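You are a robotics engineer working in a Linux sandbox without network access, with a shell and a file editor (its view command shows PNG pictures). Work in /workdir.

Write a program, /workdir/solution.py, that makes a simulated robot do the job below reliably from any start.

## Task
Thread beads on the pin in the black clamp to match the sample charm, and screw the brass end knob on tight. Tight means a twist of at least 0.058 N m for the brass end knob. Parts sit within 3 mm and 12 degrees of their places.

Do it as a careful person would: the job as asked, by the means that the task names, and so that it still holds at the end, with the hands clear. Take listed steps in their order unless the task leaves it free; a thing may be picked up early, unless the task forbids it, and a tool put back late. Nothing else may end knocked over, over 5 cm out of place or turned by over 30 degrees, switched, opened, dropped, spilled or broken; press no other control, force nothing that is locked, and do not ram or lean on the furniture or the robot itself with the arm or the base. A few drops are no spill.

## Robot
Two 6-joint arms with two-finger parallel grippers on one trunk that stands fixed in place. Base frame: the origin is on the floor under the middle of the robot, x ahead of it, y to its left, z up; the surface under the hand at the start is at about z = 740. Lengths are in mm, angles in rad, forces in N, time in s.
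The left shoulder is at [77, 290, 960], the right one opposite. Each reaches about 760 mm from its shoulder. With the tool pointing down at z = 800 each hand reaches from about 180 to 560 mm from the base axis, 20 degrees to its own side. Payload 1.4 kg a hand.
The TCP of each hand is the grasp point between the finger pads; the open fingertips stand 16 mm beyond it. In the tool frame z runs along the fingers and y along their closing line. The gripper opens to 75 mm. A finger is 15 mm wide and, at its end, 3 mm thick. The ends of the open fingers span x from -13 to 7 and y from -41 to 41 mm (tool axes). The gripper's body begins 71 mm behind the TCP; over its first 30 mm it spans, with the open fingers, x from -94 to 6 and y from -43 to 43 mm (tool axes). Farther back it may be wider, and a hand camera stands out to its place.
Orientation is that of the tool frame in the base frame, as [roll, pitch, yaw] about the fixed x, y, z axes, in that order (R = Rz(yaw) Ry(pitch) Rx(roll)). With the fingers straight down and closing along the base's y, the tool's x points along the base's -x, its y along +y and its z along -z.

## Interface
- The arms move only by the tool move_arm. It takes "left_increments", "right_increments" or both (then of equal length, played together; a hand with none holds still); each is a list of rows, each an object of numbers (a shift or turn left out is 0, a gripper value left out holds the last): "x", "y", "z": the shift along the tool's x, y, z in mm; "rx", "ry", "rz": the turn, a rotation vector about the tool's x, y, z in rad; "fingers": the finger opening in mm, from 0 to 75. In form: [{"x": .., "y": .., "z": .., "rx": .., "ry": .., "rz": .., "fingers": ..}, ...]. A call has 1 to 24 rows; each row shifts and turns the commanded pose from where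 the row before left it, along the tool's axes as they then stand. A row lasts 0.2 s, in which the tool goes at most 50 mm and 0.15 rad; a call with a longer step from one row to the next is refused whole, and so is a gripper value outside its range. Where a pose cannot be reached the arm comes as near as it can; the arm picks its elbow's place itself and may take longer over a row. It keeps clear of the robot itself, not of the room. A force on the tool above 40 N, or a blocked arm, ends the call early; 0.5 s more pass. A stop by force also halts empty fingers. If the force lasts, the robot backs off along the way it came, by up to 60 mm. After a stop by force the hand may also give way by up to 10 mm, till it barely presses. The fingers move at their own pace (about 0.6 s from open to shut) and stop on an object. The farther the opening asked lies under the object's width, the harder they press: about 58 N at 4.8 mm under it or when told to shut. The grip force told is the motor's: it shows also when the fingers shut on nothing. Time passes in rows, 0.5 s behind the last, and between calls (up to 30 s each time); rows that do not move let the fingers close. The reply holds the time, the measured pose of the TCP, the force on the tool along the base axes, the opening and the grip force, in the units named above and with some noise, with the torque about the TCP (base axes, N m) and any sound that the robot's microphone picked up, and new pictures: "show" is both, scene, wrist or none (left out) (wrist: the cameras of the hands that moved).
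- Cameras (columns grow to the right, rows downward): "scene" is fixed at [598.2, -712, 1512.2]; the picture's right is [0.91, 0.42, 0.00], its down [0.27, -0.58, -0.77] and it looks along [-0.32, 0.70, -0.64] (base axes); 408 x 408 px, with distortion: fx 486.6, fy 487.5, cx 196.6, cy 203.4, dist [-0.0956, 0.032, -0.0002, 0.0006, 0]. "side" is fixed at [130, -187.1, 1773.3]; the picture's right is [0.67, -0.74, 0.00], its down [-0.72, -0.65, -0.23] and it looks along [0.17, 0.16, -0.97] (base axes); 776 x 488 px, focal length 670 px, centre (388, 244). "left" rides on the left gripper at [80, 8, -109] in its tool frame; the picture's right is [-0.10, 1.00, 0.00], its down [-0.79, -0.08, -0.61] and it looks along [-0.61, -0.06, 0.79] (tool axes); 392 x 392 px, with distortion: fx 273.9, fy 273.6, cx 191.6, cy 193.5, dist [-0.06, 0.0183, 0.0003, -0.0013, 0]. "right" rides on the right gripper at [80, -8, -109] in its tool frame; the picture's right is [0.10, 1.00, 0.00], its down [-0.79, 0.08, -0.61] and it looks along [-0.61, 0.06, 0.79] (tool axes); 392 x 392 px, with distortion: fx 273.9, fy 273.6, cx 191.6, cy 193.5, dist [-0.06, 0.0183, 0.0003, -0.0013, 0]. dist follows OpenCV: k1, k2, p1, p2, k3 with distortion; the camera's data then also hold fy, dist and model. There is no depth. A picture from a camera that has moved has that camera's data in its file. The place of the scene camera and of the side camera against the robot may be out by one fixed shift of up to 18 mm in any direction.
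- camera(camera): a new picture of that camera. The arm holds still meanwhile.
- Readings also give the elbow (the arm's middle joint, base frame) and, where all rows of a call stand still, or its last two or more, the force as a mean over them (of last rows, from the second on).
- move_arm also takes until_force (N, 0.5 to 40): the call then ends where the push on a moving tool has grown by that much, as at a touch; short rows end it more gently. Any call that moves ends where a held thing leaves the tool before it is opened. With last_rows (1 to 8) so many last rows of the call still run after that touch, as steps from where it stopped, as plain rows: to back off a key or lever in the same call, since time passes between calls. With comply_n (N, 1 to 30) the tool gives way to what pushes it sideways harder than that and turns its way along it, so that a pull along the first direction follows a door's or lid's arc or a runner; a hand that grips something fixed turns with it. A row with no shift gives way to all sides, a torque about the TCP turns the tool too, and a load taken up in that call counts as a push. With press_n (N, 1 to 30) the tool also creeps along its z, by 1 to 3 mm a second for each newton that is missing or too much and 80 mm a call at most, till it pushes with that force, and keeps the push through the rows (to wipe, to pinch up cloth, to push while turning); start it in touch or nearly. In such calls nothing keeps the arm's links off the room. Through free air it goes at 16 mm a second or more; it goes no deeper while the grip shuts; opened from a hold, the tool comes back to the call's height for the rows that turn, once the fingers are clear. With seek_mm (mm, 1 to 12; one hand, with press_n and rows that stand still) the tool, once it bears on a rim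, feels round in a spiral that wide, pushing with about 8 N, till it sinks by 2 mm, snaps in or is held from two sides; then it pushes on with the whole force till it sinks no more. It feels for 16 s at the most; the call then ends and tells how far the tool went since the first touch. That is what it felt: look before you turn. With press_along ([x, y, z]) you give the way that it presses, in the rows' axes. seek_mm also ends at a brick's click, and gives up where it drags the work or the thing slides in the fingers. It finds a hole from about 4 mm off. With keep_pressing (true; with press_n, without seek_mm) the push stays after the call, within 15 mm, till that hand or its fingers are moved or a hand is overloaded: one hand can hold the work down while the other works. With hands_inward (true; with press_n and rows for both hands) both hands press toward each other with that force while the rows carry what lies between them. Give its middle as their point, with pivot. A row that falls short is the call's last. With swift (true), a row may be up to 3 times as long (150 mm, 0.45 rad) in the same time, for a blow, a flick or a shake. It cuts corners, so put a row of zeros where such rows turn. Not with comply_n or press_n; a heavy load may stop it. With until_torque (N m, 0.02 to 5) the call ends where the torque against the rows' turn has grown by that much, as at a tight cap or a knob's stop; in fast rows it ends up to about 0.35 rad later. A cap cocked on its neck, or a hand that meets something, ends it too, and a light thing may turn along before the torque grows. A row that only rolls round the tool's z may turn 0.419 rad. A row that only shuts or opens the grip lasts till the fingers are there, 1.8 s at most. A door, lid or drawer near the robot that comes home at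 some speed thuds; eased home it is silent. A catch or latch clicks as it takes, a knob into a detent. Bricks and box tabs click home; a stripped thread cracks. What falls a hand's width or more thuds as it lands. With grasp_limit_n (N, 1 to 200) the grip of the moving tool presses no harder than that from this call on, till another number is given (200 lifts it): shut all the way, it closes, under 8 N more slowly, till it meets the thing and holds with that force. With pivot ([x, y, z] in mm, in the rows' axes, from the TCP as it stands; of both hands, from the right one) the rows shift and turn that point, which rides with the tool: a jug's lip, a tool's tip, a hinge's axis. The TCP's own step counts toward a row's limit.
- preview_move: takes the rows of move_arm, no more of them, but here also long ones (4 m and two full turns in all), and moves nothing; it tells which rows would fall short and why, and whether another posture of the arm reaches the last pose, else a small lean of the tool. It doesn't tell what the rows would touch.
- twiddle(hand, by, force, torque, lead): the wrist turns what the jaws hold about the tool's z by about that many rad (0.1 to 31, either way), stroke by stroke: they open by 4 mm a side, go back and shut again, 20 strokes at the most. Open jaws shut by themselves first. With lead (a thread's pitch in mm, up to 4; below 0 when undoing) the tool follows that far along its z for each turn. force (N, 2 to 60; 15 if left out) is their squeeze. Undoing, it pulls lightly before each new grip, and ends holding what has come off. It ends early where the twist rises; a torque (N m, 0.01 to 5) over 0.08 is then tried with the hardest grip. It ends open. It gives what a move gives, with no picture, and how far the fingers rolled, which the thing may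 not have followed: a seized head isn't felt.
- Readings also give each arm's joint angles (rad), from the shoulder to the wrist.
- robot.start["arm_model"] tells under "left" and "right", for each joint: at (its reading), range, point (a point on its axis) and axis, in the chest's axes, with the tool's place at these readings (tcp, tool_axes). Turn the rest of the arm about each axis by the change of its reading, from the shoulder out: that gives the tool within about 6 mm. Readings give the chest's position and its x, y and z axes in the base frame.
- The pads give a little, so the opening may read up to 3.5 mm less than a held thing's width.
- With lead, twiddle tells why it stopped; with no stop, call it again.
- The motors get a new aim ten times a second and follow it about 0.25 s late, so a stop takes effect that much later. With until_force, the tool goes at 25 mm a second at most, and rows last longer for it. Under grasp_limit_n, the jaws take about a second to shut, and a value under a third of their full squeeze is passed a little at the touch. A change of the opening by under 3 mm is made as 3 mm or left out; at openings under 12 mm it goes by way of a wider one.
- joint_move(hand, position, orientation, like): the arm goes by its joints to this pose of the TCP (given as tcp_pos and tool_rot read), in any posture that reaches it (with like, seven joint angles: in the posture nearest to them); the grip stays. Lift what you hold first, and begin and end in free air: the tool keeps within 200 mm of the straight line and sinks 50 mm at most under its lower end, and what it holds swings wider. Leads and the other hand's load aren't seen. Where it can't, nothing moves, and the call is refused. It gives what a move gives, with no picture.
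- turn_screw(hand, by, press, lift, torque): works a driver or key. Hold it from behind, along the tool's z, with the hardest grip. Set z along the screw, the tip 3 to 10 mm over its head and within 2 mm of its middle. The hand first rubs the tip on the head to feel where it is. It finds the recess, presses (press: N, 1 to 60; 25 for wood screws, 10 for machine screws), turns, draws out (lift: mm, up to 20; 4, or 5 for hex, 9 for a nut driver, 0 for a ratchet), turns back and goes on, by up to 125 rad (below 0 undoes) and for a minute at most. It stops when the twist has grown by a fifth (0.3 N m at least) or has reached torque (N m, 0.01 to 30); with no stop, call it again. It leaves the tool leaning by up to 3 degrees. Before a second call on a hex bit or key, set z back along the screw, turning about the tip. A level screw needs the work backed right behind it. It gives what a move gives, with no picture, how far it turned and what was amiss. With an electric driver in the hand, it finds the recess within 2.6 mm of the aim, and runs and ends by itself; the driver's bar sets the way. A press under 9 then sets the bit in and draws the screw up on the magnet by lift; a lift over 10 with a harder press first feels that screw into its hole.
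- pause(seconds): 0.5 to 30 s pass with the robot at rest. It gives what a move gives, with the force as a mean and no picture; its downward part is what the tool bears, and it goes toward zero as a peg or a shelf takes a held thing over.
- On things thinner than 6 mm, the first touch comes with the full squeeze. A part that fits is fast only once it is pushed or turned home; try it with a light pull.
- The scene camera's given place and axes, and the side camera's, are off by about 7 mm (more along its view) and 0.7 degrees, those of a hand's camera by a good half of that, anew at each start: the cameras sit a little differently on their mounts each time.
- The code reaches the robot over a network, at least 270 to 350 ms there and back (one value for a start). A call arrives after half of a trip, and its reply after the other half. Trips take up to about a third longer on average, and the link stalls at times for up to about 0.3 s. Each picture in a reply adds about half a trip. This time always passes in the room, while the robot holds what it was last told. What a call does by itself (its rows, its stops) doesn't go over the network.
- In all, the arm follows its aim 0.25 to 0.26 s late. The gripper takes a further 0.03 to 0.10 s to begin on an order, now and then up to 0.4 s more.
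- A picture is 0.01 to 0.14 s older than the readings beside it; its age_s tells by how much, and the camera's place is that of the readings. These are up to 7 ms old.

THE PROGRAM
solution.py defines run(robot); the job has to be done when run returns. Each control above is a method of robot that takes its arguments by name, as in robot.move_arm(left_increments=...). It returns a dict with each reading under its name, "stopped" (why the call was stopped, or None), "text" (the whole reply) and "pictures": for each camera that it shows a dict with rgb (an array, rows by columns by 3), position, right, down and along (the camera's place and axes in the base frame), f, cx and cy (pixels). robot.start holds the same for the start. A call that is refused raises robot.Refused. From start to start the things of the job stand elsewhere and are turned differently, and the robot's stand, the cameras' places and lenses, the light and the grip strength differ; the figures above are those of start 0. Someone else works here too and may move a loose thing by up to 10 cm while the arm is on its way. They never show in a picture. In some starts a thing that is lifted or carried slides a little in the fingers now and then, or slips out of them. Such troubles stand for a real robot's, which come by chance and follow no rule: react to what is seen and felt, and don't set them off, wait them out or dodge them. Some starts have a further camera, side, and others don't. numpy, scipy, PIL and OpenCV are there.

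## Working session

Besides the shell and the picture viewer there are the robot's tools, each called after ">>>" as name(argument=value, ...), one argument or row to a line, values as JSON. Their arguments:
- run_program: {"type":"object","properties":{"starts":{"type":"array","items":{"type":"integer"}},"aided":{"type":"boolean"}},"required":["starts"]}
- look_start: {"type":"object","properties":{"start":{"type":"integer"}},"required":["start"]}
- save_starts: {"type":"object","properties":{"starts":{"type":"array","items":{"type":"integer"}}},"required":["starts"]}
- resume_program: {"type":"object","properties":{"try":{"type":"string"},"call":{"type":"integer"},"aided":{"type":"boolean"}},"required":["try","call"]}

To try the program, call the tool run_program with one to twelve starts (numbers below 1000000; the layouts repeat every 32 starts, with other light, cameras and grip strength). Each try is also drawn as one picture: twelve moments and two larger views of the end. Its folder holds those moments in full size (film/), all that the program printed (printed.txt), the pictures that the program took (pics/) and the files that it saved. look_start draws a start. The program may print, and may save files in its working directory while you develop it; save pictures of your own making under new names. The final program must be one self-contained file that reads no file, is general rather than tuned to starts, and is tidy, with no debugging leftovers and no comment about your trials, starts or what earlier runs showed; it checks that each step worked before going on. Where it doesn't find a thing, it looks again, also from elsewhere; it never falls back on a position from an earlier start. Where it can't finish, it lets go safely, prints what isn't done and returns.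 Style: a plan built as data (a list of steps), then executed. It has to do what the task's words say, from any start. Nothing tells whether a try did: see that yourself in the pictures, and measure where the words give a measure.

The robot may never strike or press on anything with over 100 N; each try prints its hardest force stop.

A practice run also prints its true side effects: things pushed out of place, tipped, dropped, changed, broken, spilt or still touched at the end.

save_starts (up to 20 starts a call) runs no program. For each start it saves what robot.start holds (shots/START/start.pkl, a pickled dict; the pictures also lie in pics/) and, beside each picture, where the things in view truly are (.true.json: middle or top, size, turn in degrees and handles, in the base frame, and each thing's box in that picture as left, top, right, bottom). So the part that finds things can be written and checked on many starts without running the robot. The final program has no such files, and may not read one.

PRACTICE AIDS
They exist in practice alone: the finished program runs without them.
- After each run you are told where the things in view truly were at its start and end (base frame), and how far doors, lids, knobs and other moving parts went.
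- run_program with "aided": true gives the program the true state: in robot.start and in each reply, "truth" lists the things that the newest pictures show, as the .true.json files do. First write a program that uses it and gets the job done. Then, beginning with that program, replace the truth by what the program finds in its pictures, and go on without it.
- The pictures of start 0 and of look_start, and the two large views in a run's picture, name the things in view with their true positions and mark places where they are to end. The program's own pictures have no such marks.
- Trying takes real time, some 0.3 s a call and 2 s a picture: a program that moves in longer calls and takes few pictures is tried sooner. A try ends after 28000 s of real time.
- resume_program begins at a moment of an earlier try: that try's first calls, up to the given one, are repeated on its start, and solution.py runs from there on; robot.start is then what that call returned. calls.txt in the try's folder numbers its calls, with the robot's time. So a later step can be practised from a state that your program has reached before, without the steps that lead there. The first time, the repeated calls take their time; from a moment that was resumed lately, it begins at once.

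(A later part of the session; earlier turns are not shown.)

```bash
cd /workdir; cat src/g_plan.py src/h_hand.py
```

```text
# ---------------------------------------------------------------- choosing how to hold a part

HOVER = 35.0                                  # over a part on the table, or over the pin
PITCHES = deg(np.arange(-28, 49, 4))
WATCH = deg([137, 120, 150])                  # angles between the two hands' lines of sight at the pin
RIGHTING = deg(18)                            # a part that is put down less tilted than this stands up
KNOB_HOLD = np.array([1.5, 0.0, 9.5])         # where the knob lies between the fingers that turn it
KNOB_OPENING = 34.0
CROWDED = 3.0                                 # how much of the margin round things may be given up as a last resort


@dataclass(eq=False)
class Grip:
    """A way to take a part; once it is taken, how it sits in the hand."""
    arm: Arm
    part: Part
    yaw: float
    pitch: float
    held: np.ndarray        # the part's middle, in tool axes
    opening: float
    cost: float

    @property
    def axes(self):
        return aim(self.yaw, self.pitch)

    @cached_property
    def part_axes(self):
        """The part's axes in the tool frame."""
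        return self.axes.T @ self.part.axes

    @property
    def mouth(self):
        """The lower end of an upright part's hole, in tool axes."""
        return self.held - self.part.shape.below * self.part_axes[:, 2]


def rest_height(shape, axes):
    """How high a shape's middle lies when it rests turned like this."""
    return -(shape.corners @ axes[2]).min()


def hold_point(height, pitch):
    """Where between the pads to hold a middle that lies this high, so that the fingertips just clear the ground."""
    across = 1.5 + np.sin(pitch)
    corner = np.maximum((7 - across) * np.sin(pitch), (-6 - across) * np.sin(pitch))
    deep = np.maximum(16 - (height - 2.2 - corner) / np.cos(pitch), 9.5)
    return np.stack([across, np.zeros_like(across), deep], -1)


def pose_cost(world, arm, middles, axes, held, opening, without, rises):
    """What speaks against holding tool points held at middles and at rises over them; infinite where it can't be done."""
    places = middles - np.einsum("nij,nj->ni", axes, np.broadcast_to(held, (len(axes), 3)))
    stack = np.array([arm.solve(places + rise * UP, axes) for rise in rises])
    limit = joint_room(stack).min(0)
    room = np.full(len(axes), -np.inf)
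    able = limit > deg(3)
    if able.any():
        without = (*without, world.other(arm))
        room[able] = np.min([world.clearance(arm, joints[able], opening, without, graze=True) for joints in stack], axis=0)
    cramp = 7 * np.exp(-room.clip(-CROWDED) / 5) + 20 * (room < 0)
    cost = cramp + 3 * np.exp(-limit.clip(0) / deg(6)) + 0.5 * (stack[0, :, 4:] ** 2).sum(1)
    return np.where(room > -CROWDED, cost, np.inf)


def grips(world, arm, part, askew=False):
    """All ways in which the arm can take the part: with the closing line square to its hole, unless askew will do."""
    if part.shape is CUBE:
        side = part.axes[:, np.abs(part.axes[2]).argmin()]
        yaws = np.arctan2(side[1], side[0]) + deg(np.add.outer([0, 90, 180, 270], [0, -14, 14][:1 + 2 * askew]).ravel())
    elif part.is_upright:
        yaws = deg(np.arange(-180, 180, 5))
    else:
        turns = np.arange(0, 360, 10) if askew and part.shape is not BARREL else np.add.outer([0, 180], [0, -10, 10]).ravel()
        yaws = np.arctan2(part.axes[1, 2], part.axes[0, 2]) + deg(turns)
    yaws, pitches, _ = box(yaws, PITCHES, [0]).T
    height = rest_height(part.shape, part.axes)
    middle = np.r_[part.middle[:2], world.floor(part.middle[None])[0] + height]
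    held = hold_point(height, pitches)
    doubt = sum(3 * np.exp(-(wrap(yaws - old.yaw) / deg(25)) ** 2 - ((pitches - old.pitch) / deg(20)) ** 2)
                for old in part.tried if old.arm is arm)
    found = []
    for spare, penalty in ((14, 0), (8, 1.5)):
        opening = part.shape.width + spare
        costs = pose_cost(world, arm, middle, aim(yaws, pitches), held, opening, (part,), (0, 15, HOVER))
        costs = costs + penalty + doubt + 0.3 * (held[:, 2] - 9.5)
        found += [Grip(arm, part, yaws[i], pitches[i], held[i], opening, costs[i]) for i in np.flatnonzero(costs < np.inf)]
    return found


def pin_yaw(world, arm, shape, pitch, held):
    """The best yaw at which to hold a part over the pin, across the other hand's line of sight, and its cost."""
    wish = (heading(arm, world.pin) + heading(world.other(arm), world.pin)) / 2 - arm.side * WATCH[0] / 2
    yaws = wish + deg(np.arange(-60, 61, 10))
    middle = np.r_[world.pin, PIN_TIP + shape.below]
    costs = pose_cost(world, arm, middle, aim(yaws, pitch), held, shape.width + 14, ("pin",), (0, HOVER, -20))
    behind = (world.sample - world.pin) @ turn(2, yaws)[:, :2, :2]
    costs = costs + 2 * ((behind[:, 0] > 0) & (np.abs(behind[:, 1]) < 40))
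    costs = costs + ((yaws - wish) / deg(25)) ** 2 + ((pitch - deg(20)) / deg(25)) ** 2
    return yaws[costs.argmin()], costs.min()


def grip_for_pin(world, part):
    """The best grip of an upright part with which it can also be set on the pin; None unless it is among the easier ones."""
    options = sorted((grip for arm in world.arms for grip in grips(world, arm, part)), key=lambda grip: grip.cost)
    best, least, at_pin = None, np.inf, {}
    for grip in itertools.takewhile(lambda grip: grip.cost < options[0].cost + 4, options):
        if (grip.arm, grip.pitch) not in at_pin:
            at_pin[grip.arm, grip.pitch] = pin_yaw(world, grip.arm, part.shape, grip.pitch, grip.held)[1]
        if grip.cost + at_pin[grip.arm, grip.pitch] < least:
            best, least = grip, grip.cost + at_pin[grip.arm, grip.pitch]
    return best


def is_barred(world, part):
    """Whether a full pin would make a part much harder to take than it is now."""
    full = copy(world)
    full.stack_top = PIN_TIP - 8
    now, later = (min((grip.cost for arm in world.arms for grip in grips(state, arm, part, askew=True)), default=np.inf)
                  for state in (world, full))
    return later > now + 3


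@dataclass
class Berth:
    """Where on the table, and with the hand turned how, a held part is put down."""
    spot: np.ndarray
    yaw: float
    pitch: float
    cost: float


def berths(world, part):
    """For each arm and pitch, the best berths: for a part that will stand, and for one that must be tipped further.

    From the first the pin is easy to reach; at the second the hand can also take the opposite pitch.
    """
    spots, shape, swings = world.free_spots(part), part.shape, deg(np.arange(-60, 61, 30))
    if not len(spots):
        raise Trouble("the table has no free spot")
    middles = np.repeat(np.c_[spots, np.full(len(spots), TABLE + shape.below)], len(swings), axis=0)
    yaws = {arm: heading(arm, middles.T) + np.tile(swings, len(spots)) for arm in world.arms}
    costs, onward, found = {}, 30.0, {}
    for arm, pitch in itertools.product(world.arms, PITCHES):
        held = hold_point(shape.below, pitch)
        costs[arm, pitch] = pose_cost(world, arm, middles, aim(yaws[arm], pitch), held, shape.width + 14, (part,), (0, HOVER))
        again = np.sort(costs[arm, pitch].reshape(len(spots), -1))[:, 1]
        onward = np.minimum(onward, again + pin_yaw(world, arm, shape, pitch, held)[1])
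    for (arm, pitch), cost in costs.items():
        both_ways = (costs[arm, PITCHES[0]] + costs[arm, PITCHES[-1]]).clip(max=30)
        found[arm, pitch] = [Berth(middles[total.argmin(), :2], yaws[arm][total.argmin()], pitch, total.min())
                             for total in (cost + np.repeat(onward, len(swings)), cost + both_ways)]
    return found


def best_berth(grip, options):
    """The berth that leaves the gripped part the most upright, and what speaks against it."""
    rises = aim(0, PITCHES)[:, 2] @ grip.part_axes[:, 2]
    tilts = np.arccos(np.clip(rises if grip.part.shape is KNOB else np.abs(rises), -1, 1))
    chosen = [options[grip.arm, pitch][int(tilt > RIGHTING)] for pitch, tilt in zip(PITCHES, tilts)]
    costs = np.array([berth.cost for berth in chosen]) + tilts / deg(5) + 8 * (tilts > RIGHTING)
    return chosen[costs.argmin()], costs.min()


def grip_for_table(world, part):
    """The best grip with which to stand a part up, or to bring it nearer to hand."""
    options = berths(world, part)
    costs = {grip: grip.cost + best_berth(grip, options)[1] for arm in world.arms for grip in grips(world, arm, part, askew=True)}
    if min(costs.values(), default=np.inf) == np.inf:
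        raise Trouble(f"neither hand can take the {part.colour} part where it lies")
    return min(costs, key=costs.get)


@dataclass
class Stroke:
    """How an arm turns the knob on the pin: clockwise from one yaw to the other."""
    arm: Arm
    pitch: float
    start: float
    end: float


def best_stroke(world):
    """The longest easy stroke. At a pitch near 15 degrees the wrist stays over the pin and the big joints rest."""
    best, least = None, np.inf
    for arm, pitch in itertools.product(world.arms, deg(np.arange(10, 51, 5))):
        yaws = heading(arm, world.pin) + deg(np.arange(90, -91, -5))
        costs = pose_cost(world, arm, np.r_[world.pin, PIN_TIP], aim(yaws, pitch), KNOB_HOLD, KNOB_OPENING, ("pin",), (-2, 25))
        for first, last in itertools.combinations(range(len(yaws)), 2):
            span = yaws[first] - yaws[last]
            cost = costs[first:last + 1].max() + deg(500) / min(span, deg(150)) + abs(pitch - deg(15)) / deg(10)
            if cost < least:
                best, least = Stroke(arm, pitch, yaws[first], yaws[last]), cost
    if best is None or best.start - best.end < deg(30):
        raise Trouble("neither hand can turn the knob where the pin stands")
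    return best


# ---------------------------------------------------------------- handling a part

SQUEEZE = 20.0
GAP = 9.0            # between the pin's tip and a part that is being lined up
say = print


def shares(yaw, *allowed):
    """The matrix that maps an error to its share of what is allowed along yaw, across it and upward."""
    return turn(2, yaw).T / np.array(allowed)[:, None]


def lowest_fingertip(arm):
    place, axes = arm.pose()
    return place[2] + (np.vstack(hand_pieces(round(arm.opening))[:2]) @ axes[2]).min()


def identify(world, part, views):
    """Learn a lying part's shape, axes and place from pictures of it, leaving out those that disagree."""
    spots = {view: colour_spot(view, part.colour, part.middle, 14) for view in views}
    views = [view for view in views if spots[view][1] > 0.1]
    while len(views) >= 2:
        shape, axes, places, fault = recognise(views, [moved_to(view, part.middle, spots[view][0]) for view in views],
                                               part.colour, BEAD_SHAPES + (KNOB,) * (part.colour == "gold"))
        height = world.floor(part.middle[None])[0] + rest_height(shape, axes)
        middle, misses = meet(views, places, np.r_[part.middle[:2], height], (10, 10, 0.5))
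        say("identify", views[0].arm.name, part.colour, shape.name, middle, "tilt %.0f fault %.2f" % (np.degrees(np.arccos(axes[2, 2])), fault), misses)
        if fault < 0.45 and misses.max() < 3 + 0.5 * len(views):
            part.shape, part.axes, part.middle = shape, axes, middle
            return
        del views[misses.argmax()]
    raise Missing(f"the {part.colour} part is no longer where it was")


def sight(arm, part, span, spread):
    """Correct a lying part's place by one more picture."""
    view = arm.look()
    pixel, fill = colour_spot(view, part.colour, part.middle, span)
    if fill < 0.1:
        raise Missing(f"the {part.colour} part is no longer where it was")
    place, fault = place_in(view, part.shape, moved_to(view, part.middle, pixel), part.axes, 5, part.colour)
    before = part.middle
    part.middle = meet([view], [place], part.middle, spread)[0]
    say(" sight", part.middle - before, "fill %.2f fault %.2f" % (fill, fault))


def touch_down(arm, middle, held):
    """Lower the tool point held toward middle till the hand, or what it holds, bears on the ground."""
    for rise in (4, -3, -8):
        arm.settle(middle + rise * UP - 5 * arm.sinking_way(held) * (1, 1, 0), held, (1.5, 1.5, 2.5), tries=4)
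        if not arm.sink(11, held):
            return
    raise Trouble("the fingers find no ground")


def centre_on(grip):
    """Bring the open fingers' middle onto the part, which lies between them already."""
    arm, part = grip.arm, grip.part
    for _ in range(4):
        ok = arm.settle(part.middle, grip.held, shares(grip.yaw, 1.3, 0.3, 1.1), tries=12)
        sight(arm, part, 4, (1, 1, 2))
        miss = shares(grip.yaw, 2, 0.5, 2) @ (part.middle - arm.point(grip.held))
        say(" at", ok, miss * (2, 0.5, 2))
        if np.abs(miss).max() < 1:
            break


def grasp(grip):
    """From over the part: bring the fingers round it and shut them."""
    arm, part = grip.arm, grip.part
    sight(arm, part, 12, (4, 4, 1.5))
    for rise in (18, 7):
        arm.line(part.middle + rise * UP, grip.axes, grip.held, step=8)
        sight(arm, part, 6, (2, 2, 0.7))
    touch_down(arm, part.middle, grip.held)
    height = lowest_fingertip(arm) + rest_height(part.shape, part.axes)
    say(" touch %.1f" % (height - part.middle[2]), turn(2, grip.yaw).T @ (arm.point(grip.held) - part.middle), arm.reading("mean force"))
    if abs(height - part.middle[2]) > 12:
        raise Trouble("the fingers bear on something")
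    part.middle = np.r_[part.middle[:2], height]
    sight(arm, part, 9, (6, 6, 0.1))
    centre_on(grip)
    place, axes = arm.pose()
    grip.held, grip.part_axes = (part.middle - place) @ axes * (1, 0, 1), axes.T @ part.axes
    width = arm.fingers(0, SQUEEZE)
    say(" width", width, arm.reading("grasp_force"))
    if abs(width - part.shape.width + 0.8) > 2.5:
        raise Trouble(f"the fingers did not close on the {part.colour} part as they should")


def check_hold(grip, view, doubt=0.08):
    """See how the part sits between the fingers; returns its place. A slide is believed if it fits better by doubt."""
    part, (place, axes) = grip.part, grip.arm.pose(view.joints)
    if grip.arm.reading("width") < part.shape.width - 4:
        raise Trouble(f"the {part.colour} part has slipped from the fingers")
    middle = place + axes @ grip.held
    (seen, fault), (slid, slid_fault) = (place_in(view, part.shape, middle, axes @ grip.part_axes, span, part.colour)
                                         for span in (0, 10))
    seen = slid if slid_fault < fault - doubt else seen
    say(" hold", grip.held, (seen - middle) @ axes, "fault %.2f %.2f" % (fault, slid_fault))
    grip.held = (seen - place) @ axes
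    return seen


class Lineup:
    """One hand holds a part over the pin; its own camera shows the error across, the other hand's the error along."""

    def __init__(self, world, grip, yaw):
        self.world, self.grip, self.yaw, self.arm = world, grip, yaw, grip.arm
        self.watcher = world.other(grip.arm)
        level = aim(yaw, grip.pitch)
        self.axes = along(level @ grip.part_axes[:, 2]).T @ level
        self.tip = self.watched_tip = np.r_[world.pin, PIN_TIP]     # as each of the two arms reckons

    def stand_off(self):
        """Hold the part well over the tip, and forget what was measured."""
        self.tip = self.watched_tip = np.r_[self.world.pin, PIN_TIP]
        start = self.arm.point(self.grip.mouth)
        if start[2] < PIN_TIP + GAP:
            self.arm.line(np.r_[start[:2], PIN_TIP + 2 * GAP], self.axes, self.grip.mouth, step=8)
        self.arm.line(self.tip + 2 * GAP * UP, self.axes, self.grip.mouth, step=8)
        self.arm.settle(self.tip + 2 * GAP * UP, self.grip.mouth, (3, 3, 3))

    def watch_from(self, angle):
        self.watcher.follow(self.world.route_to_view(self.watcher, self.tip + 10 * UP, self.yaw + self.arm.side * angle,
                                                     deg(40), 170, latitude=deg(18)))

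    def tip_in(self, view, tip, covered):
        """The tip's place in a picture; of a tip that may be covered by so many mm, only the place sideways."""
        foot = np.r_[tip[:2], tip[2] + self.world.stack_top - PIN_TIP]
        if covered is not None and tip[2] - covered < foot[2] + 3:
            return tip
        seen, clarity = pin_tip_in(view, tip - (covered or 0) * UP, foot, 12 if covered is None else 5)
        say("  pin", view.arm.name, seen - tip, "clarity %.2f" % clarity)
        if covered is None:
            return seen
        across = unit(np.cross(seen - view.camera()[0], UP))
        return tip + across * (across @ (seen - tip)) if clarity > 0.3 else tip

    def measure(self, covered=None):
        """Learn from both hands' pictures where the tip is for the holding arm."""
        grip = self.grip
        own, side = self.arm.look(), self.watcher.look()
        middle = check_hold(grip, own)
        tip, self.watched_tip = self.tip_in(own, self.tip, covered), self.tip_in(side, self.watched_tip, covered)
        way = unit((tip - own.camera()[0]) * (1, 1, covered is None))
        shift, (place, axes) = self.watched_tip - tip, self.arm.pose(own.joints)
        near = max(hand_pieces(round(self.arm.opening))[:2], key=lambda finger: finger.mean(0) @ axes.T @ (side.camera()[0] - middle))
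        hidden = np.zeros(side.light.shape, np.uint8)
        fill_hull(hidden, side.project(place + shift + near @ axes.T), 1)
        (far, high), score = seen_aside(side, grip.part, middle + shift, axes @ grip.part_axes, way, grown(hidden, 2),
                                        4.0 if covered else 1.5)
        self.tip = tip - far * way - high * UP
        say(" measure far %.2f high %.2f score %.2f" % (far, high, score), "tip", self.tip, "miss", self.miss())

    def miss(self):
        """From where the mouth would get by sinking to the tip: along the yaw, across it; and the gap."""
        gap = self.arm.point(self.grip.mouth)[2] - self.tip[2]
        landing = self.arm.point(self.grip.mouth) + gap * self.arm.sinking_way(self.grip.mouth)
        return np.r_[(self.tip - landing) @ turn(2, self.yaw)[:, :2], gap]

    def line_up(self, offset):
        """Bring the mouth to where sinking takes it onto the tip, but for an offset along and across the yaw."""
        arm, grip = self.arm, self.grip
        self.measure()
        for _ in range(5):
            way = arm.sinking_way(grip.mouth)
            slant = np.eye(3) + np.outer(way * (1, 1, 0), UP)
            arm.settle(self.tip + turn(2, self.yaw)[:, :2] @ offset - GAP * way, grip.mouth,
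                       shares(self.yaw, 0.4, 0.25, 2.5) @ slant, tries=16)
            self.measure(covered=0)
            if np.hypot(*(self.miss()[:2] + offset)) < 0.55:
                return

    def enter(self, depth):
        """Sink onto the pin; returns whether the tip is now in the hole, which it enters by depth."""
        with suppress(Trouble):
            went = self.arm.sink(self.miss()[2] + depth + 1, self.grip.mouth)
            by_reading = -self.miss()[2]
            self.measure(covered=max(by_reading, 0) + 3)
            offset = (self.tip - self.arm.point(self.grip.mouth)) @ turn(2, self.yaw)
            say(" SUNK", went, "%.1f" % by_reading, offset, self.arm.reading("mean force"))
            if 0.65 * depth < offset[2] < depth + 4 and np.hypot(*offset[:2]) < 4:
                return True
        return self.grip.part.shape is KNOB and self.draws_pin()

    def draws_pin(self):
        """Whether the beads follow a small lift, as they do once the knob's thread has caught; if so, lower them again."""
        arm, mouth = self.arm, self.grip.mouth
        before, start = self.watcher.look(), arm.point(mouth)
        arm.settle(start + 6 * UP, mouth, (2, 2, 1))
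        rise = rise_between(before, self.watcher.look(), self.watched_tip + (self.world.stack_top - 25 - PIN_TIP) * UP)
        say(" LIFT %.1f rise %.1f" % (arm.point(mouth)[2] - start[2], rise))
        if arm.point(mouth)[2] - start[2] - rise > 2.5:
            return False
        arm.settle(start + 2 * UP, mouth, (1.5, 1.5, 1))
        arm.sink(4, mouth)
        return True


# ---------------------------------------------------------------- screwing

BEARING_DOWN = deg([0, 0.4, 0.2, 0, 0, 0])      # so that the knob never draws the pin out of its clamp


def swing(stroke, middle, held, start, end, bias=0.0):
    """Turn the hand from one yaw to another about the upright through middle."""
    yaws = np.linspace(start, end, int(abs(end - start) / deg(7)) + 2)[1:]
    stroke.arm.follow(stroke.arm.solve(middle, aim(yaws, stroke.pitch), held), bias=bias)


def swing_back(stroke, knob, rise):
    """Take the open fingers back to the stroke's start, and measure the knob on the pin from both its ends."""
    views = [stroke.arm.look()]
    swing(stroke, knob.middle + rise * UP, KNOB_HOLD, stroke.end, stroke.start)
    views.append(stroke.arm.look())
    pixels, fills = zip(*(colour_spot(view, knob.colour, knob.middle, 14) for view in views))
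    if min(fills) < 0.2:
        raise Trouble("the knob is not on the pin")
    places = [place_in(view, KNOB, moved_to(view, knob.middle, pixel), knob.axes, 5, knob.colour)[0]
              for view, pixel in zip(views, pixels)]
    knob.middle, misses = meet(views, places, knob.middle, (6, 6, 1))
    say(" knob", knob.middle, "miss %.1f" % misses.max())


def read_twist(arm, count):
    """The torque on the hand about the upright, as a mean of several readings."""
    twists = [arm.reading("wrist_torque")[2]]
    for _ in range(count - 1):
        arm.send([{}])
        twists.append(arm.reading("wrist_torque")[2])
    say("  twists", twists)
    return np.mean(twists)


def idle_twist(stroke, knob):
    """The twist that the arm's own friction shows at the end of a stroke with open fingers."""
    swing(stroke, knob.middle, KNOB_HOLD, stroke.start, stroke.end, BEARING_DOWN)
    return read_twist(stroke.arm, 12)


def turn_knob(stroke, knob, squeeze):
    """With the open fingers round the knob: shut them, turn it and let go; returns the twist read at the end."""
    arm = stroke.arm
    arm.settle(knob.middle, KNOB_HOLD, shares(stroke.start, 2.5, 1.8, 2))
    place, axes = arm.pose()
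    held = (knob.middle - place) @ axes * (1, 0, 1)
    say(" regrip", turn(2, stroke.start).T @ (knob.middle - arm.point(KNOB_HOLD)))
    width = arm.fingers(0, squeeze)
    if abs(width - KNOB.width) > 2.5:
        raise Trouble("the fingers did not close on the knob as they should")
    force = arm.reading("grasp_force")
    swing(stroke, arm.point(held), held, stroke.start, stroke.end, BEARING_DOWN)
    twist = read_twist(arm, 4)
    say(" STROKE w %.1f %.1f f %.1f" % (width, arm.reading("width"), force), "twist", arm.reading("wrist_torque"), "lag", np.degrees(arm.command - arm.joints), arm.point(held) - knob.middle, arm.reading("mean force"), arm.reply.get("sound"))
    arm.fingers(KNOB_OPENING)
    return twist
```

```bash
cd /workdir; cat src/k_job.py
```

```text
# ---------------------------------------------------------------- the job

PARKED = deg([20, -2, 5, -8, 0, 0])
SURVEY = ((200, 170, -15, 0), (230, 290, 0, 0), (420, 300, 25, 8), (620, 290, -20, 0), (630, 110, 25, -8),
          (470, 140, -35, 0), (630, 20, 10, 0), (560, -40, -10, 0), (380, 10, 15, -10), (300, -90, 20, 0),
          (210, -30, 5, 0), (200, 60, -10, 10), (300, 130, 35, 0))     # x, y, swing and roll of each look
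NUDGES = (((0, 0), (-1, 0), (1, 0), (0, 0)),             # off the measured tip, for each angle of WATCH
          ((0, 0), (0, -1), (0, 1), (-2, 0), (2, 0)),
          ((0, 0), (-1, 0), (1, 0)))
TIGHT = 0.058               # N m
TWIST_DOUBT = 0.02          # of the twist as it is read
STROKES = 70
ATTEMPTS = 5


class Job:
    """The steps of the job. Each checks its result, raises Trouble if it fails, and may then be tried again."""

    def __init__(self, robot):
        self.arms = [Arm(robot, name) for name in SIDES]
        self.world = World(self.arms)
        self.random = np.random.default_rng(0)
        self.beads = []             # the sample's colours and shapes, from the bottom up
        self.grip = None            # of a part that must not be dropped
        self.lost_at = WORK_AREA.mean(0)
        self.is_retry = False

    # moving and looking

    def park(self, arm):
        goal = PARKED * (arm.side, 1, 1, 1, 1, 1)
        if np.abs(arm.joints - goal).max() > deg(4):
            arm.follow(self.world.route(arm, goal))

    def go(self, arm, goal, without=()):
        """Take one arm to joint readings by a clear way, the other one being parked."""
        self.park(self.world.other(arm))
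        arm.follow(self.world.route(arm, goal, without))

    def look(self, arm, target, swing, pitch, distance, aside=0.0):
        """A picture of target; from a little elsewhere when a step is tried again."""
        self.park(self.world.other(arm))
        yaw = heading(arm, target) + swing + self.is_retry * deg(self.random.uniform(-25, 25))
        arm.follow(self.world.route_to_view(arm, target, yaw, pitch, distance, aside))
        return arm.look()

    def look_round(self, target, swings, pitch, distance, arm=None):
        """Pictures of target from several sides, by the arm that gets the best ones."""
        def cost(arm):
            return np.linalg.norm(target - shoulder(arm.side)) / 100 + sum(
                next(self.world.viewpoints(arm, target, heading(arm, target) + swing, pitch, distance), (None, np.inf))[1]
                for swing in swings)

        arm = arm or min(self.arms, key=cost)
        return [self.look(arm, target, swing, pitch, distance) for swing in swings]

    def look_over(self, arm, near, within):
        """Pictures of the table from above, as far as it lies within so many mm of near."""
        return [self.look(arm, np.array([x, y * arm.side, TABLE]), deg(swing * arm.side), deg(-12), 330, deg(aside * arm.side))
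                for x, y, swing, aside in SURVEY if np.hypot(x - near[0], y * arm.side - near[1]) < within]

    def withdraw(self, arm):
        """Open the fingers and lift the hand clear of what is round it."""
        place, axes = arm.pose()
        if arm.reading("width") < KNOB_OPENING - 3:
            arm.fingers(max(arm.reading("width") + 14, KNOB_OPENING))
        over_pin = self.world.pin is not None and np.linalg.norm(place[:2] - self.world.pin) < 35
        clear = PIN_TIP + 45 if over_pin else TABLE + 55
        if place[2] < clear - 5:
            arm.line(np.r_[place[:2], clear], axes, step=10)
        if arm.reading("width") < WIDE - 2:
            arm.fingers(WIDE)

    # finding parts

    def inspect(self, part):
        """Look at a part from several sides to learn its shape, its axes and its place."""
        views = self.look_round(part.middle, deg([-50, 0, 50]), deg(5), 170)
        identify(self.world, part, views)
        if part.shape is KNOB or not part.is_upright:
            views += self.look_round(part.middle, deg([100, 35, -35, -100]), deg(25), 170, views[0].arm)
            identify(self.world, part, views)

    def locate(self, colour, shape):
        """The loose part of this colour and shape, freshly inspected."""
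        def oddness(part):
            return (part.shape is not shape, (part.yellowness < 0.65) != (shape is KNOB) and colour == "gold",
                    part.middle[2] > BOARD + 5, -part.size)

        world = self.world
        for within in (0, 230, np.inf):
            world.find_parts([view for arm in self.arms for view in self.look_over(arm, self.lost_at, within)])
            for part in sorted((part for part in world.parts if part.colour == colour), key=oddness):
                if part.shape in (None, shape) or within == np.inf:
                    try:
                        self.inspect(part)
                    except Missing:
                        self.lost_at = part.middle[:2]
                        world.parts.remove(part)
                        continue
                    if part.shape is shape:
                        return part
        raise Trouble(f"no {colour} {shape.name} part is to be found")

    # handling parts

    def pick(self, grip):
        arm, part = grip.arm, grip.part
        part.tried.append(grip)
        self.park(self.world.other(arm))
        arm.fingers(grip.opening)
        self.go(arm, arm.solve(part.middle + HOVER * UP, grip.axes, grip.held), without=(part,))
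        grasp(grip)
        self.world.parts.remove(part)
        self.grip = grip
        arm.line(arm.point(grip.held) + HOVER * UP, grip.axes, grip.held, step=10)
        check_hold(grip, arm.look(), doubt=0)

    def put_down(self, grip):
        """Stand the held part on a free spot of the table, as upright as the hand can turn it."""
        arm, part = grip.arm, grip.part
        berth, cost = best_berth(grip, berths(self.world, part))
        if cost == np.inf:
            raise Trouble("there is no place to put the part down")
        axes = aim(berth.yaw, berth.pitch)
        middle = np.r_[berth.spot, TABLE + rest_height(part.shape, axes @ grip.part_axes)]
        say(" berth", berth.spot, np.degrees([berth.yaw, berth.pitch]), "tilt %.0f" % np.degrees(np.arccos((axes @ grip.part_axes)[2, 2])))
        self.go(arm, arm.solve(middle + HOVER * UP, axes, grip.held))
        check_hold(grip, arm.look())
        arm.line(middle + 7 * UP, axes, grip.held, step=8)
        touch_down(arm, middle, grip.held)
        self.grip = None
        part.middle, part.tried = np.r_[arm.point(grip.held)[:2], middle[2]], []
        self.world.parts.append(part)
        self.withdraw(arm)

    def fetch(self, colour, shape):
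        """Take a part so that it can be set on the pin; one that lies ill for that is first put down elsewhere."""
        for _ in range(5):
            part = self.locate(colour, shape)
            grip = grip_for_pin(self.world, part) if part.is_upright else None
            self.pick(grip or grip_for_table(self.world, part))
            if grip:
                return grip
            self.put_down(self.grip)
        raise Trouble(f"the {colour} part cannot be stood up within reach")

    def set_on_pin(self, grip, depth):
        """Line the held part's hole up with the pin, and lower it till the pin is depth deep in it."""
        arm, world = grip.arm, self.world
        lineup = Lineup(world, grip, pin_yaw(world, arm, grip.part.shape, grip.pitch, grip.held)[0])
        self.go(arm, arm.solve(lineup.tip + HOVER * UP, lineup.axes, grip.mouth))
        lineup.stand_off()
        for angle, offsets in zip(WATCH, NUDGES):
            try:
                lineup.watch_from(angle)
            except Trouble:
                continue
            for offset in offsets:
                lineup.line_up(np.array(offset) * (1 if grip.part.shape is KNOB else 1.8))
                if lineup.enter(depth):
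                    self.grip = None
                    self.park(lineup.watcher)
                    return lineup
                lineup.stand_off()
        raise Trouble("the pin does not go into the hole")

    def is_threaded(self, colour, shape):
        """Whether a bead hides the pin where the next one belongs."""
        middle = np.r_[self.world.pin, self.world.stack_top + shape.below]
        views = self.look_round(middle, deg([-20, 20]), deg(35), 200)
        say(" threaded?", [round(bare_pin(view, middle), 2) for view in views], [front_colours(view, middle) for view in views])
        return all(bare_pin(view, middle) < 0.8 or front_colours(view, middle)[COLOURS.index(colour)] > 0.75 for view in views)

    def knob_on_pin(self):
        """The knob, if it sits on the pin's tip."""
        top = np.r_[self.world.pin, PIN_TIP + 2]
        views = self.look_round(top, deg([-30, 30]), deg(30), 200)
        pixels, fills = zip(*(colour_spot(view, "gold", top, 14) for view in views))
        say(" knob on pin?", fills)
        if min(fills) < 0.25:
            return None
        middle = meet(views, [moved_to(view, top, pixel) for view, pixel in zip(views, pixels)], top, (5, 5, 3))[0]
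        return Part("gold", middle, shape=KNOB, axes=np.eye(3))

    def read_column(self, spot):
        """The beads of the charm that stands at spot."""
        views = self.look_round(np.r_[spot, (COLLAR + SAMPLE_TOP) / 2], deg([-45, -15, 15, 45]), deg(35), 210)
        return read_charm(views, np.r_[spot, SAMPLE_TOP - KNOB.above])

    # the steps

    def get_ready(self):
        for arm in self.arms:
            arm.jump(arm.joints)
            place, axes = arm.pose()
            if place[2] < SAMPLE_TOP + 60:
                arm.line(np.r_[place[:2], SAMPLE_TOP + 75], aim(np.arctan2(-axes[0, 1], axes[1, 1]), deg(5)))
            self.withdraw(arm)

    def survey(self):
        """Look over the table with both hands, learn the arms' errors and find the things."""
        world, views = self.world, []
        world.pin = world.sample = None
        for arm in self.arms:
            own = self.look_over(arm, self.lost_at, np.inf)
            arm.table_tint = table_tint(own)
            views += own
        calibrate(self.arms, views, lambda blob: True)
        world.find_fixtures(views)
        calibrate(self.arms, views, world.is_loose, (7, 5, 4, 3, 3))
        world.find_fixtures(views)
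        world.find_boards(views)
        world.find_bare_spots(views)
        world.find_parts(views)

    def read_sample(self):
        self.beads = self.read_column(self.world.sample)
        say("sample", [(colour, shape.name) for colour, shape in self.beads])
        if not 0 < PIN_TIP - COLLAR - sum(shape.below + shape.above for _, shape in self.beads) < 12:
            raise Trouble("the beads read off the sample would not fill the pin")

    def make_way(self):
        """Put elsewhere those parts, needed later, to which the threaded beads would bar the way."""
        world, needed = self.world, [*self.beads[1:], ("gold", KNOB)]
        for part in [part for part in world.parts if np.linalg.norm(part.middle[:2] - world.pin) < 100]:
            with suppress(Trouble):
                self.inspect(part)
            if (part.colour, part.shape) in needed and is_barred(world, part):
                self.pick(grip_for_table(world, part))
                self.put_down(self.grip)

    def thread(self, colour, shape):
        world = self.world
        if not (self.is_retry and self.is_threaded(colour, shape)):
            grip = self.fetch(colour, shape)
            lineup = self.set_on_pin(grip, 10)
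            depth = min(PIN_TIP - world.stack_top - 7, 55)
            grip.arm.line(lineup.tip - depth * UP, lineup.axes, grip.mouth, step=8)
            grip.arm.fingers(shape.width + 22)
            self.withdraw(grip.arm)
            if not self.is_threaded(colour, shape):
                raise Trouble("the bead is not on the pin")
        world.stack_top += shape.below + shape.above

    def seat_knob(self):
        """The knob on the pin's tip, where it is put unless it is there."""
        knob = self.knob_on_pin() if self.is_retry else None
        if knob is None:
            grip = self.fetch("gold", KNOB)
            self.set_on_pin(grip, 3.5)
            self.withdraw(grip.arm)
            knob = self.knob_on_pin()
        if knob is None:
            raise Trouble("the knob did not stay on the pin")
        return knob

    def surround(self, knob):
        """Bring a hand's open fingers round the knob on the pin, at the start of the stroke that is returned."""
        for arm in self.arms:
            self.park(arm)
        stroke = best_stroke(self.world)
        arm = stroke.arm
        arm.fingers(KNOB_OPENING)
        self.go(arm, arm.solve(knob.middle + 25 * UP, aim(stroke.end, stroke.pitch), KNOB_HOLD), without=("pin",))
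        swing_back(stroke, knob, 25)
        for rise in (12, 1):
            arm.line(knob.middle + rise * UP, aim(stroke.start, stroke.pitch), KNOB_HOLD, step=6)
            sight(arm, knob, 8, (2, 2, 1))
        return stroke

    def screw_on_knob(self):
        """Run the knob down in long, light strokes; once it resists, go on in short, firm ones till three read as tight."""
        knob = self.seat_knob()
        long = self.surround(knob)
        short = replace(long, start=min(long.start, long.end + deg(40)))
        idle, twist, firm = idle_twist(long, knob), 0.0, 0
        for _ in range(STROKES):
            stroke, squeeze = (short, 2 * SQUEEZE) if twist > 0.6 * TIGHT else (long, SQUEEZE)
            swing_back(stroke, knob, 0)
            twist = turn_knob(stroke, knob, squeeze) - idle
            firm = firm + 1 if stroke is short and twist > TIGHT + TWIST_DOUBT else 0
            say(" twist %.3f idle %.3f" % (twist, idle))
            if firm == 3:
                self.withdraw(stroke.arm)
                return
        raise Trouble("the knob does not get tight")

    def check_charm(self):
        if self.read_column(self.world.pin) != self.beads:
            raise Trouble("the charm does not look like the sample")

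    def clear_hands(self):
        for arm in self.arms:
            self.withdraw(arm)
            self.park(arm)

    def recover(self):
        """After trouble: put down what is held, and take the hands away."""
        for arm in self.arms:
            with suppress(Trouble):
                arm.halt()
        if self.grip:
            arm, part = self.grip.arm, self.grip.part
            place, axes = arm.pose()
            self.lost_at = place[:2]
            with suppress(Trouble):
                if arm.reading("width") > part.shape.width - 4:
                    arm.line(place + 25 * UP, axes, step=8)
                    self.put_down(self.grip)
            self.grip = None
        for action, arm in itertools.product((self.withdraw, self.park), self.arms):
            with suppress(Trouble):
                action(arm)


# ---------------------------------------------------------------- the plan

@dataclass
class Step:
    name: str
    action: Callable
    arguments: tuple = ()


def preparation(job):
    return [Step("get the hands ready", job.get_ready),
            Step("find the things on the table", job.survey),
            Step("read the sample charm", job.read_sample)]


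def assembly(job):
    return [Step("move parts out from behind the pin", job.make_way),
            *(Step(f"thread the {colour} {shape.name} bead", job.thread, (colour, shape)) for colour, shape in job.beads),
            Step("screw the end knob on tight", job.screw_on_knob),
            Step("compare the charm with the sample", job.check_charm),
            Step("take the hands clear", job.clear_hands)]


def execute(job, plan):
    """Carry out the steps in order; returns the names of those left undone."""
    for index, step in enumerate(plan):
        for attempt in range(ATTEMPTS):
            job.is_retry = attempt > 0
            try:
                step.action(*step.arguments)
                break
            except Exception as trouble:
                print(f"Trouble at the step '{step.name}': {trouble}.")
                say("TROUBLE", step.name, trouble)
                job.recover()
        else:
            return [step.name for step in plan[index:]]
    return []


def run(robot):
    job = Job(robot)
    undone = execute(job, preparation(job))
    undone = undone + ["make the charm"] if undone else execute(job, assembly(job))
    print("Not done: " + "; ".join(undone) + "." if undone else "The charm matches the sample and its knob is tight.")
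```

```bash
cd /workdir; ls runs | tail -12; ls dev; cat dev/strokes.py; for r in runs/023_start41 runs/023_start49 runs/023_start58 runs/023_start40; do echo $r; timeout 100 python dev/strokes.py $r 2>&1 | tail -14; done
```

```text
020_start3
020_start5
021_start3
022_start17
023_start32
023_start40
023_start41
023_start49
023_start50
023_start55
023_start56
023_start58
__pycache__
arm.py
build.py
cal1.pkl
cal1.py
cal2.py
cam.py
core.py
core_old.py
crops.py
data.py
dry.py
full.py
kin.py
kin0.py
lint.sh
m.png
m1.png
m2.png
m3.png
mock.py
mock2.py
mont.py
mp.py
off.py
stack.py
strokes.py
summ.py
summ.txt
t1.py
t10.py
t11.py
t12.py
t13.py
t14.py
t15.py
t16.py
t17.py
t18.py
t19.py
t2.py
t20.py
t21.py
t22.py
t23.py
t24.py
t25.py
t26.py
t27.py
t28.py
t29.py
t3.py
t30.py
t31.py
t32.py
t33.py
t34.py
t35.py
t36.py
t37.py
t38.py
t39.py
t4.py
t40.py
t41.py
t42.py
t43.py
t44.py
t45.py
t46.py
t47.py
t48.py
t49.py
t5.py
t50.py
t51.py
t52.py
t53.py
t54.py
t55.py
t56.py
t57.py
t58.py
t59.py
t6.py
t60.py
t61.py
t62.py
t63.py
t64.py
t65.py
t66.py
t67.py
t68.py
t69.py
t7.py
t70.py
t71.py
t72.py
t73.py
t74.py
t75.py
t76.py
t77.py
t78.py
t8.py
t80.py
t81.py
t82.py
t83.py
t84.py
t85.py
t86.py
t87.py
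t88.py
t9.py
trial.py
import sys,re
for run in sys.argv[1:]:
    print('---',run); row=''
    for l in open(f'/workdir/runs/{run}/say.txt'):
        l=re.sub(r'\s+',' ',l.strip()).replace('[ ','[')
        if l.startswith('regrip'): row+=l[6:]
        elif l.startswith('STROKE'):
            m=re.match(r'STROKE w (\S+) (\S+) f (\S+) twist (\[.*?\]) lag (\[.*?\]) (\[.*?\]) (\[.*?\])',l); row+=' w%s/%s f%s off%s F%s'%(m[1],m[2],m[3],m[6],m[7])
        elif l.startswith('twists'): row+=' '+' '.join('%d'%round(100*float(x)) for x in l[8:-1].split(','))
        elif l.startswith('twist ') : pass
        elif l.startswith('FORCE'): pass
        elif l.startswith('knob ['): row+=' z'+l.split()[3][:5]
        elif l.startswith('true'):
            m=re.match(r'true \((\[.*?\]), (\S+), (\S+)\) (\S+)',l); print(row,'d',m[4]); row=''
        elif l.startswith(('TROUBLE','== surround')): print(row,l[:90]); row=''
runs/023_start41
--- runs/023_start41
Traceback (most recent call last):
  File "/workdir/dev/strokes.py", line 4, in <module>
    for l in open(f'/workdir/runs/{run}/say.txt'):
             ~~~~^^^^^^^^^^^^^^^^^^^^^^^^^^^^^^^^
FileNotFoundError: [Errno 2] No such file or directory: '/workdir/runs/runs/023_start41/say.txt'
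runs/023_start49
--- runs/023_start49
Traceback (most recent call last):
  File "/workdir/dev/strokes.py", line 4, in <module>
    for l in open(f'/workdir/runs/{run}/say.txt'):
             ~~~~^^^^^^^^^^^^^^^^^^^^^^^^^^^^^^^^
FileNotFoundError: [Errno 2] No such file or directory: '/workdir/runs/runs/023_start49/say.txt'
runs/023_start58
--- runs/023_start58
Traceback (most recent call last):
  File "/workdir/dev/strokes.py", line 4, in <module>
    for l in open(f'/workdir/runs/{run}/say.txt'):
             ~~~~^^^^^^^^^^^^^^^^^^^^^^^^^^^^^^^^
FileNotFoundError: [Errno 2] No such file or directory: '/workdir/runs/runs/023_start58/say.txt'
runs/023_start40
--- runs/023_start40
Traceback (most recent call last):
  File "/workdir/dev/strokes.py", line 4, in <module>
    for l in open(f'/workdir/runs/{run}/say.txt'):
             ~~~~^^^^^^^^^^^^^^^^^^^^^^^^^^^^^^^^
FileNotFoundError: [Errno 2] No such file or directory: '/workdir/runs/runs/023_start40/say.txt'
```

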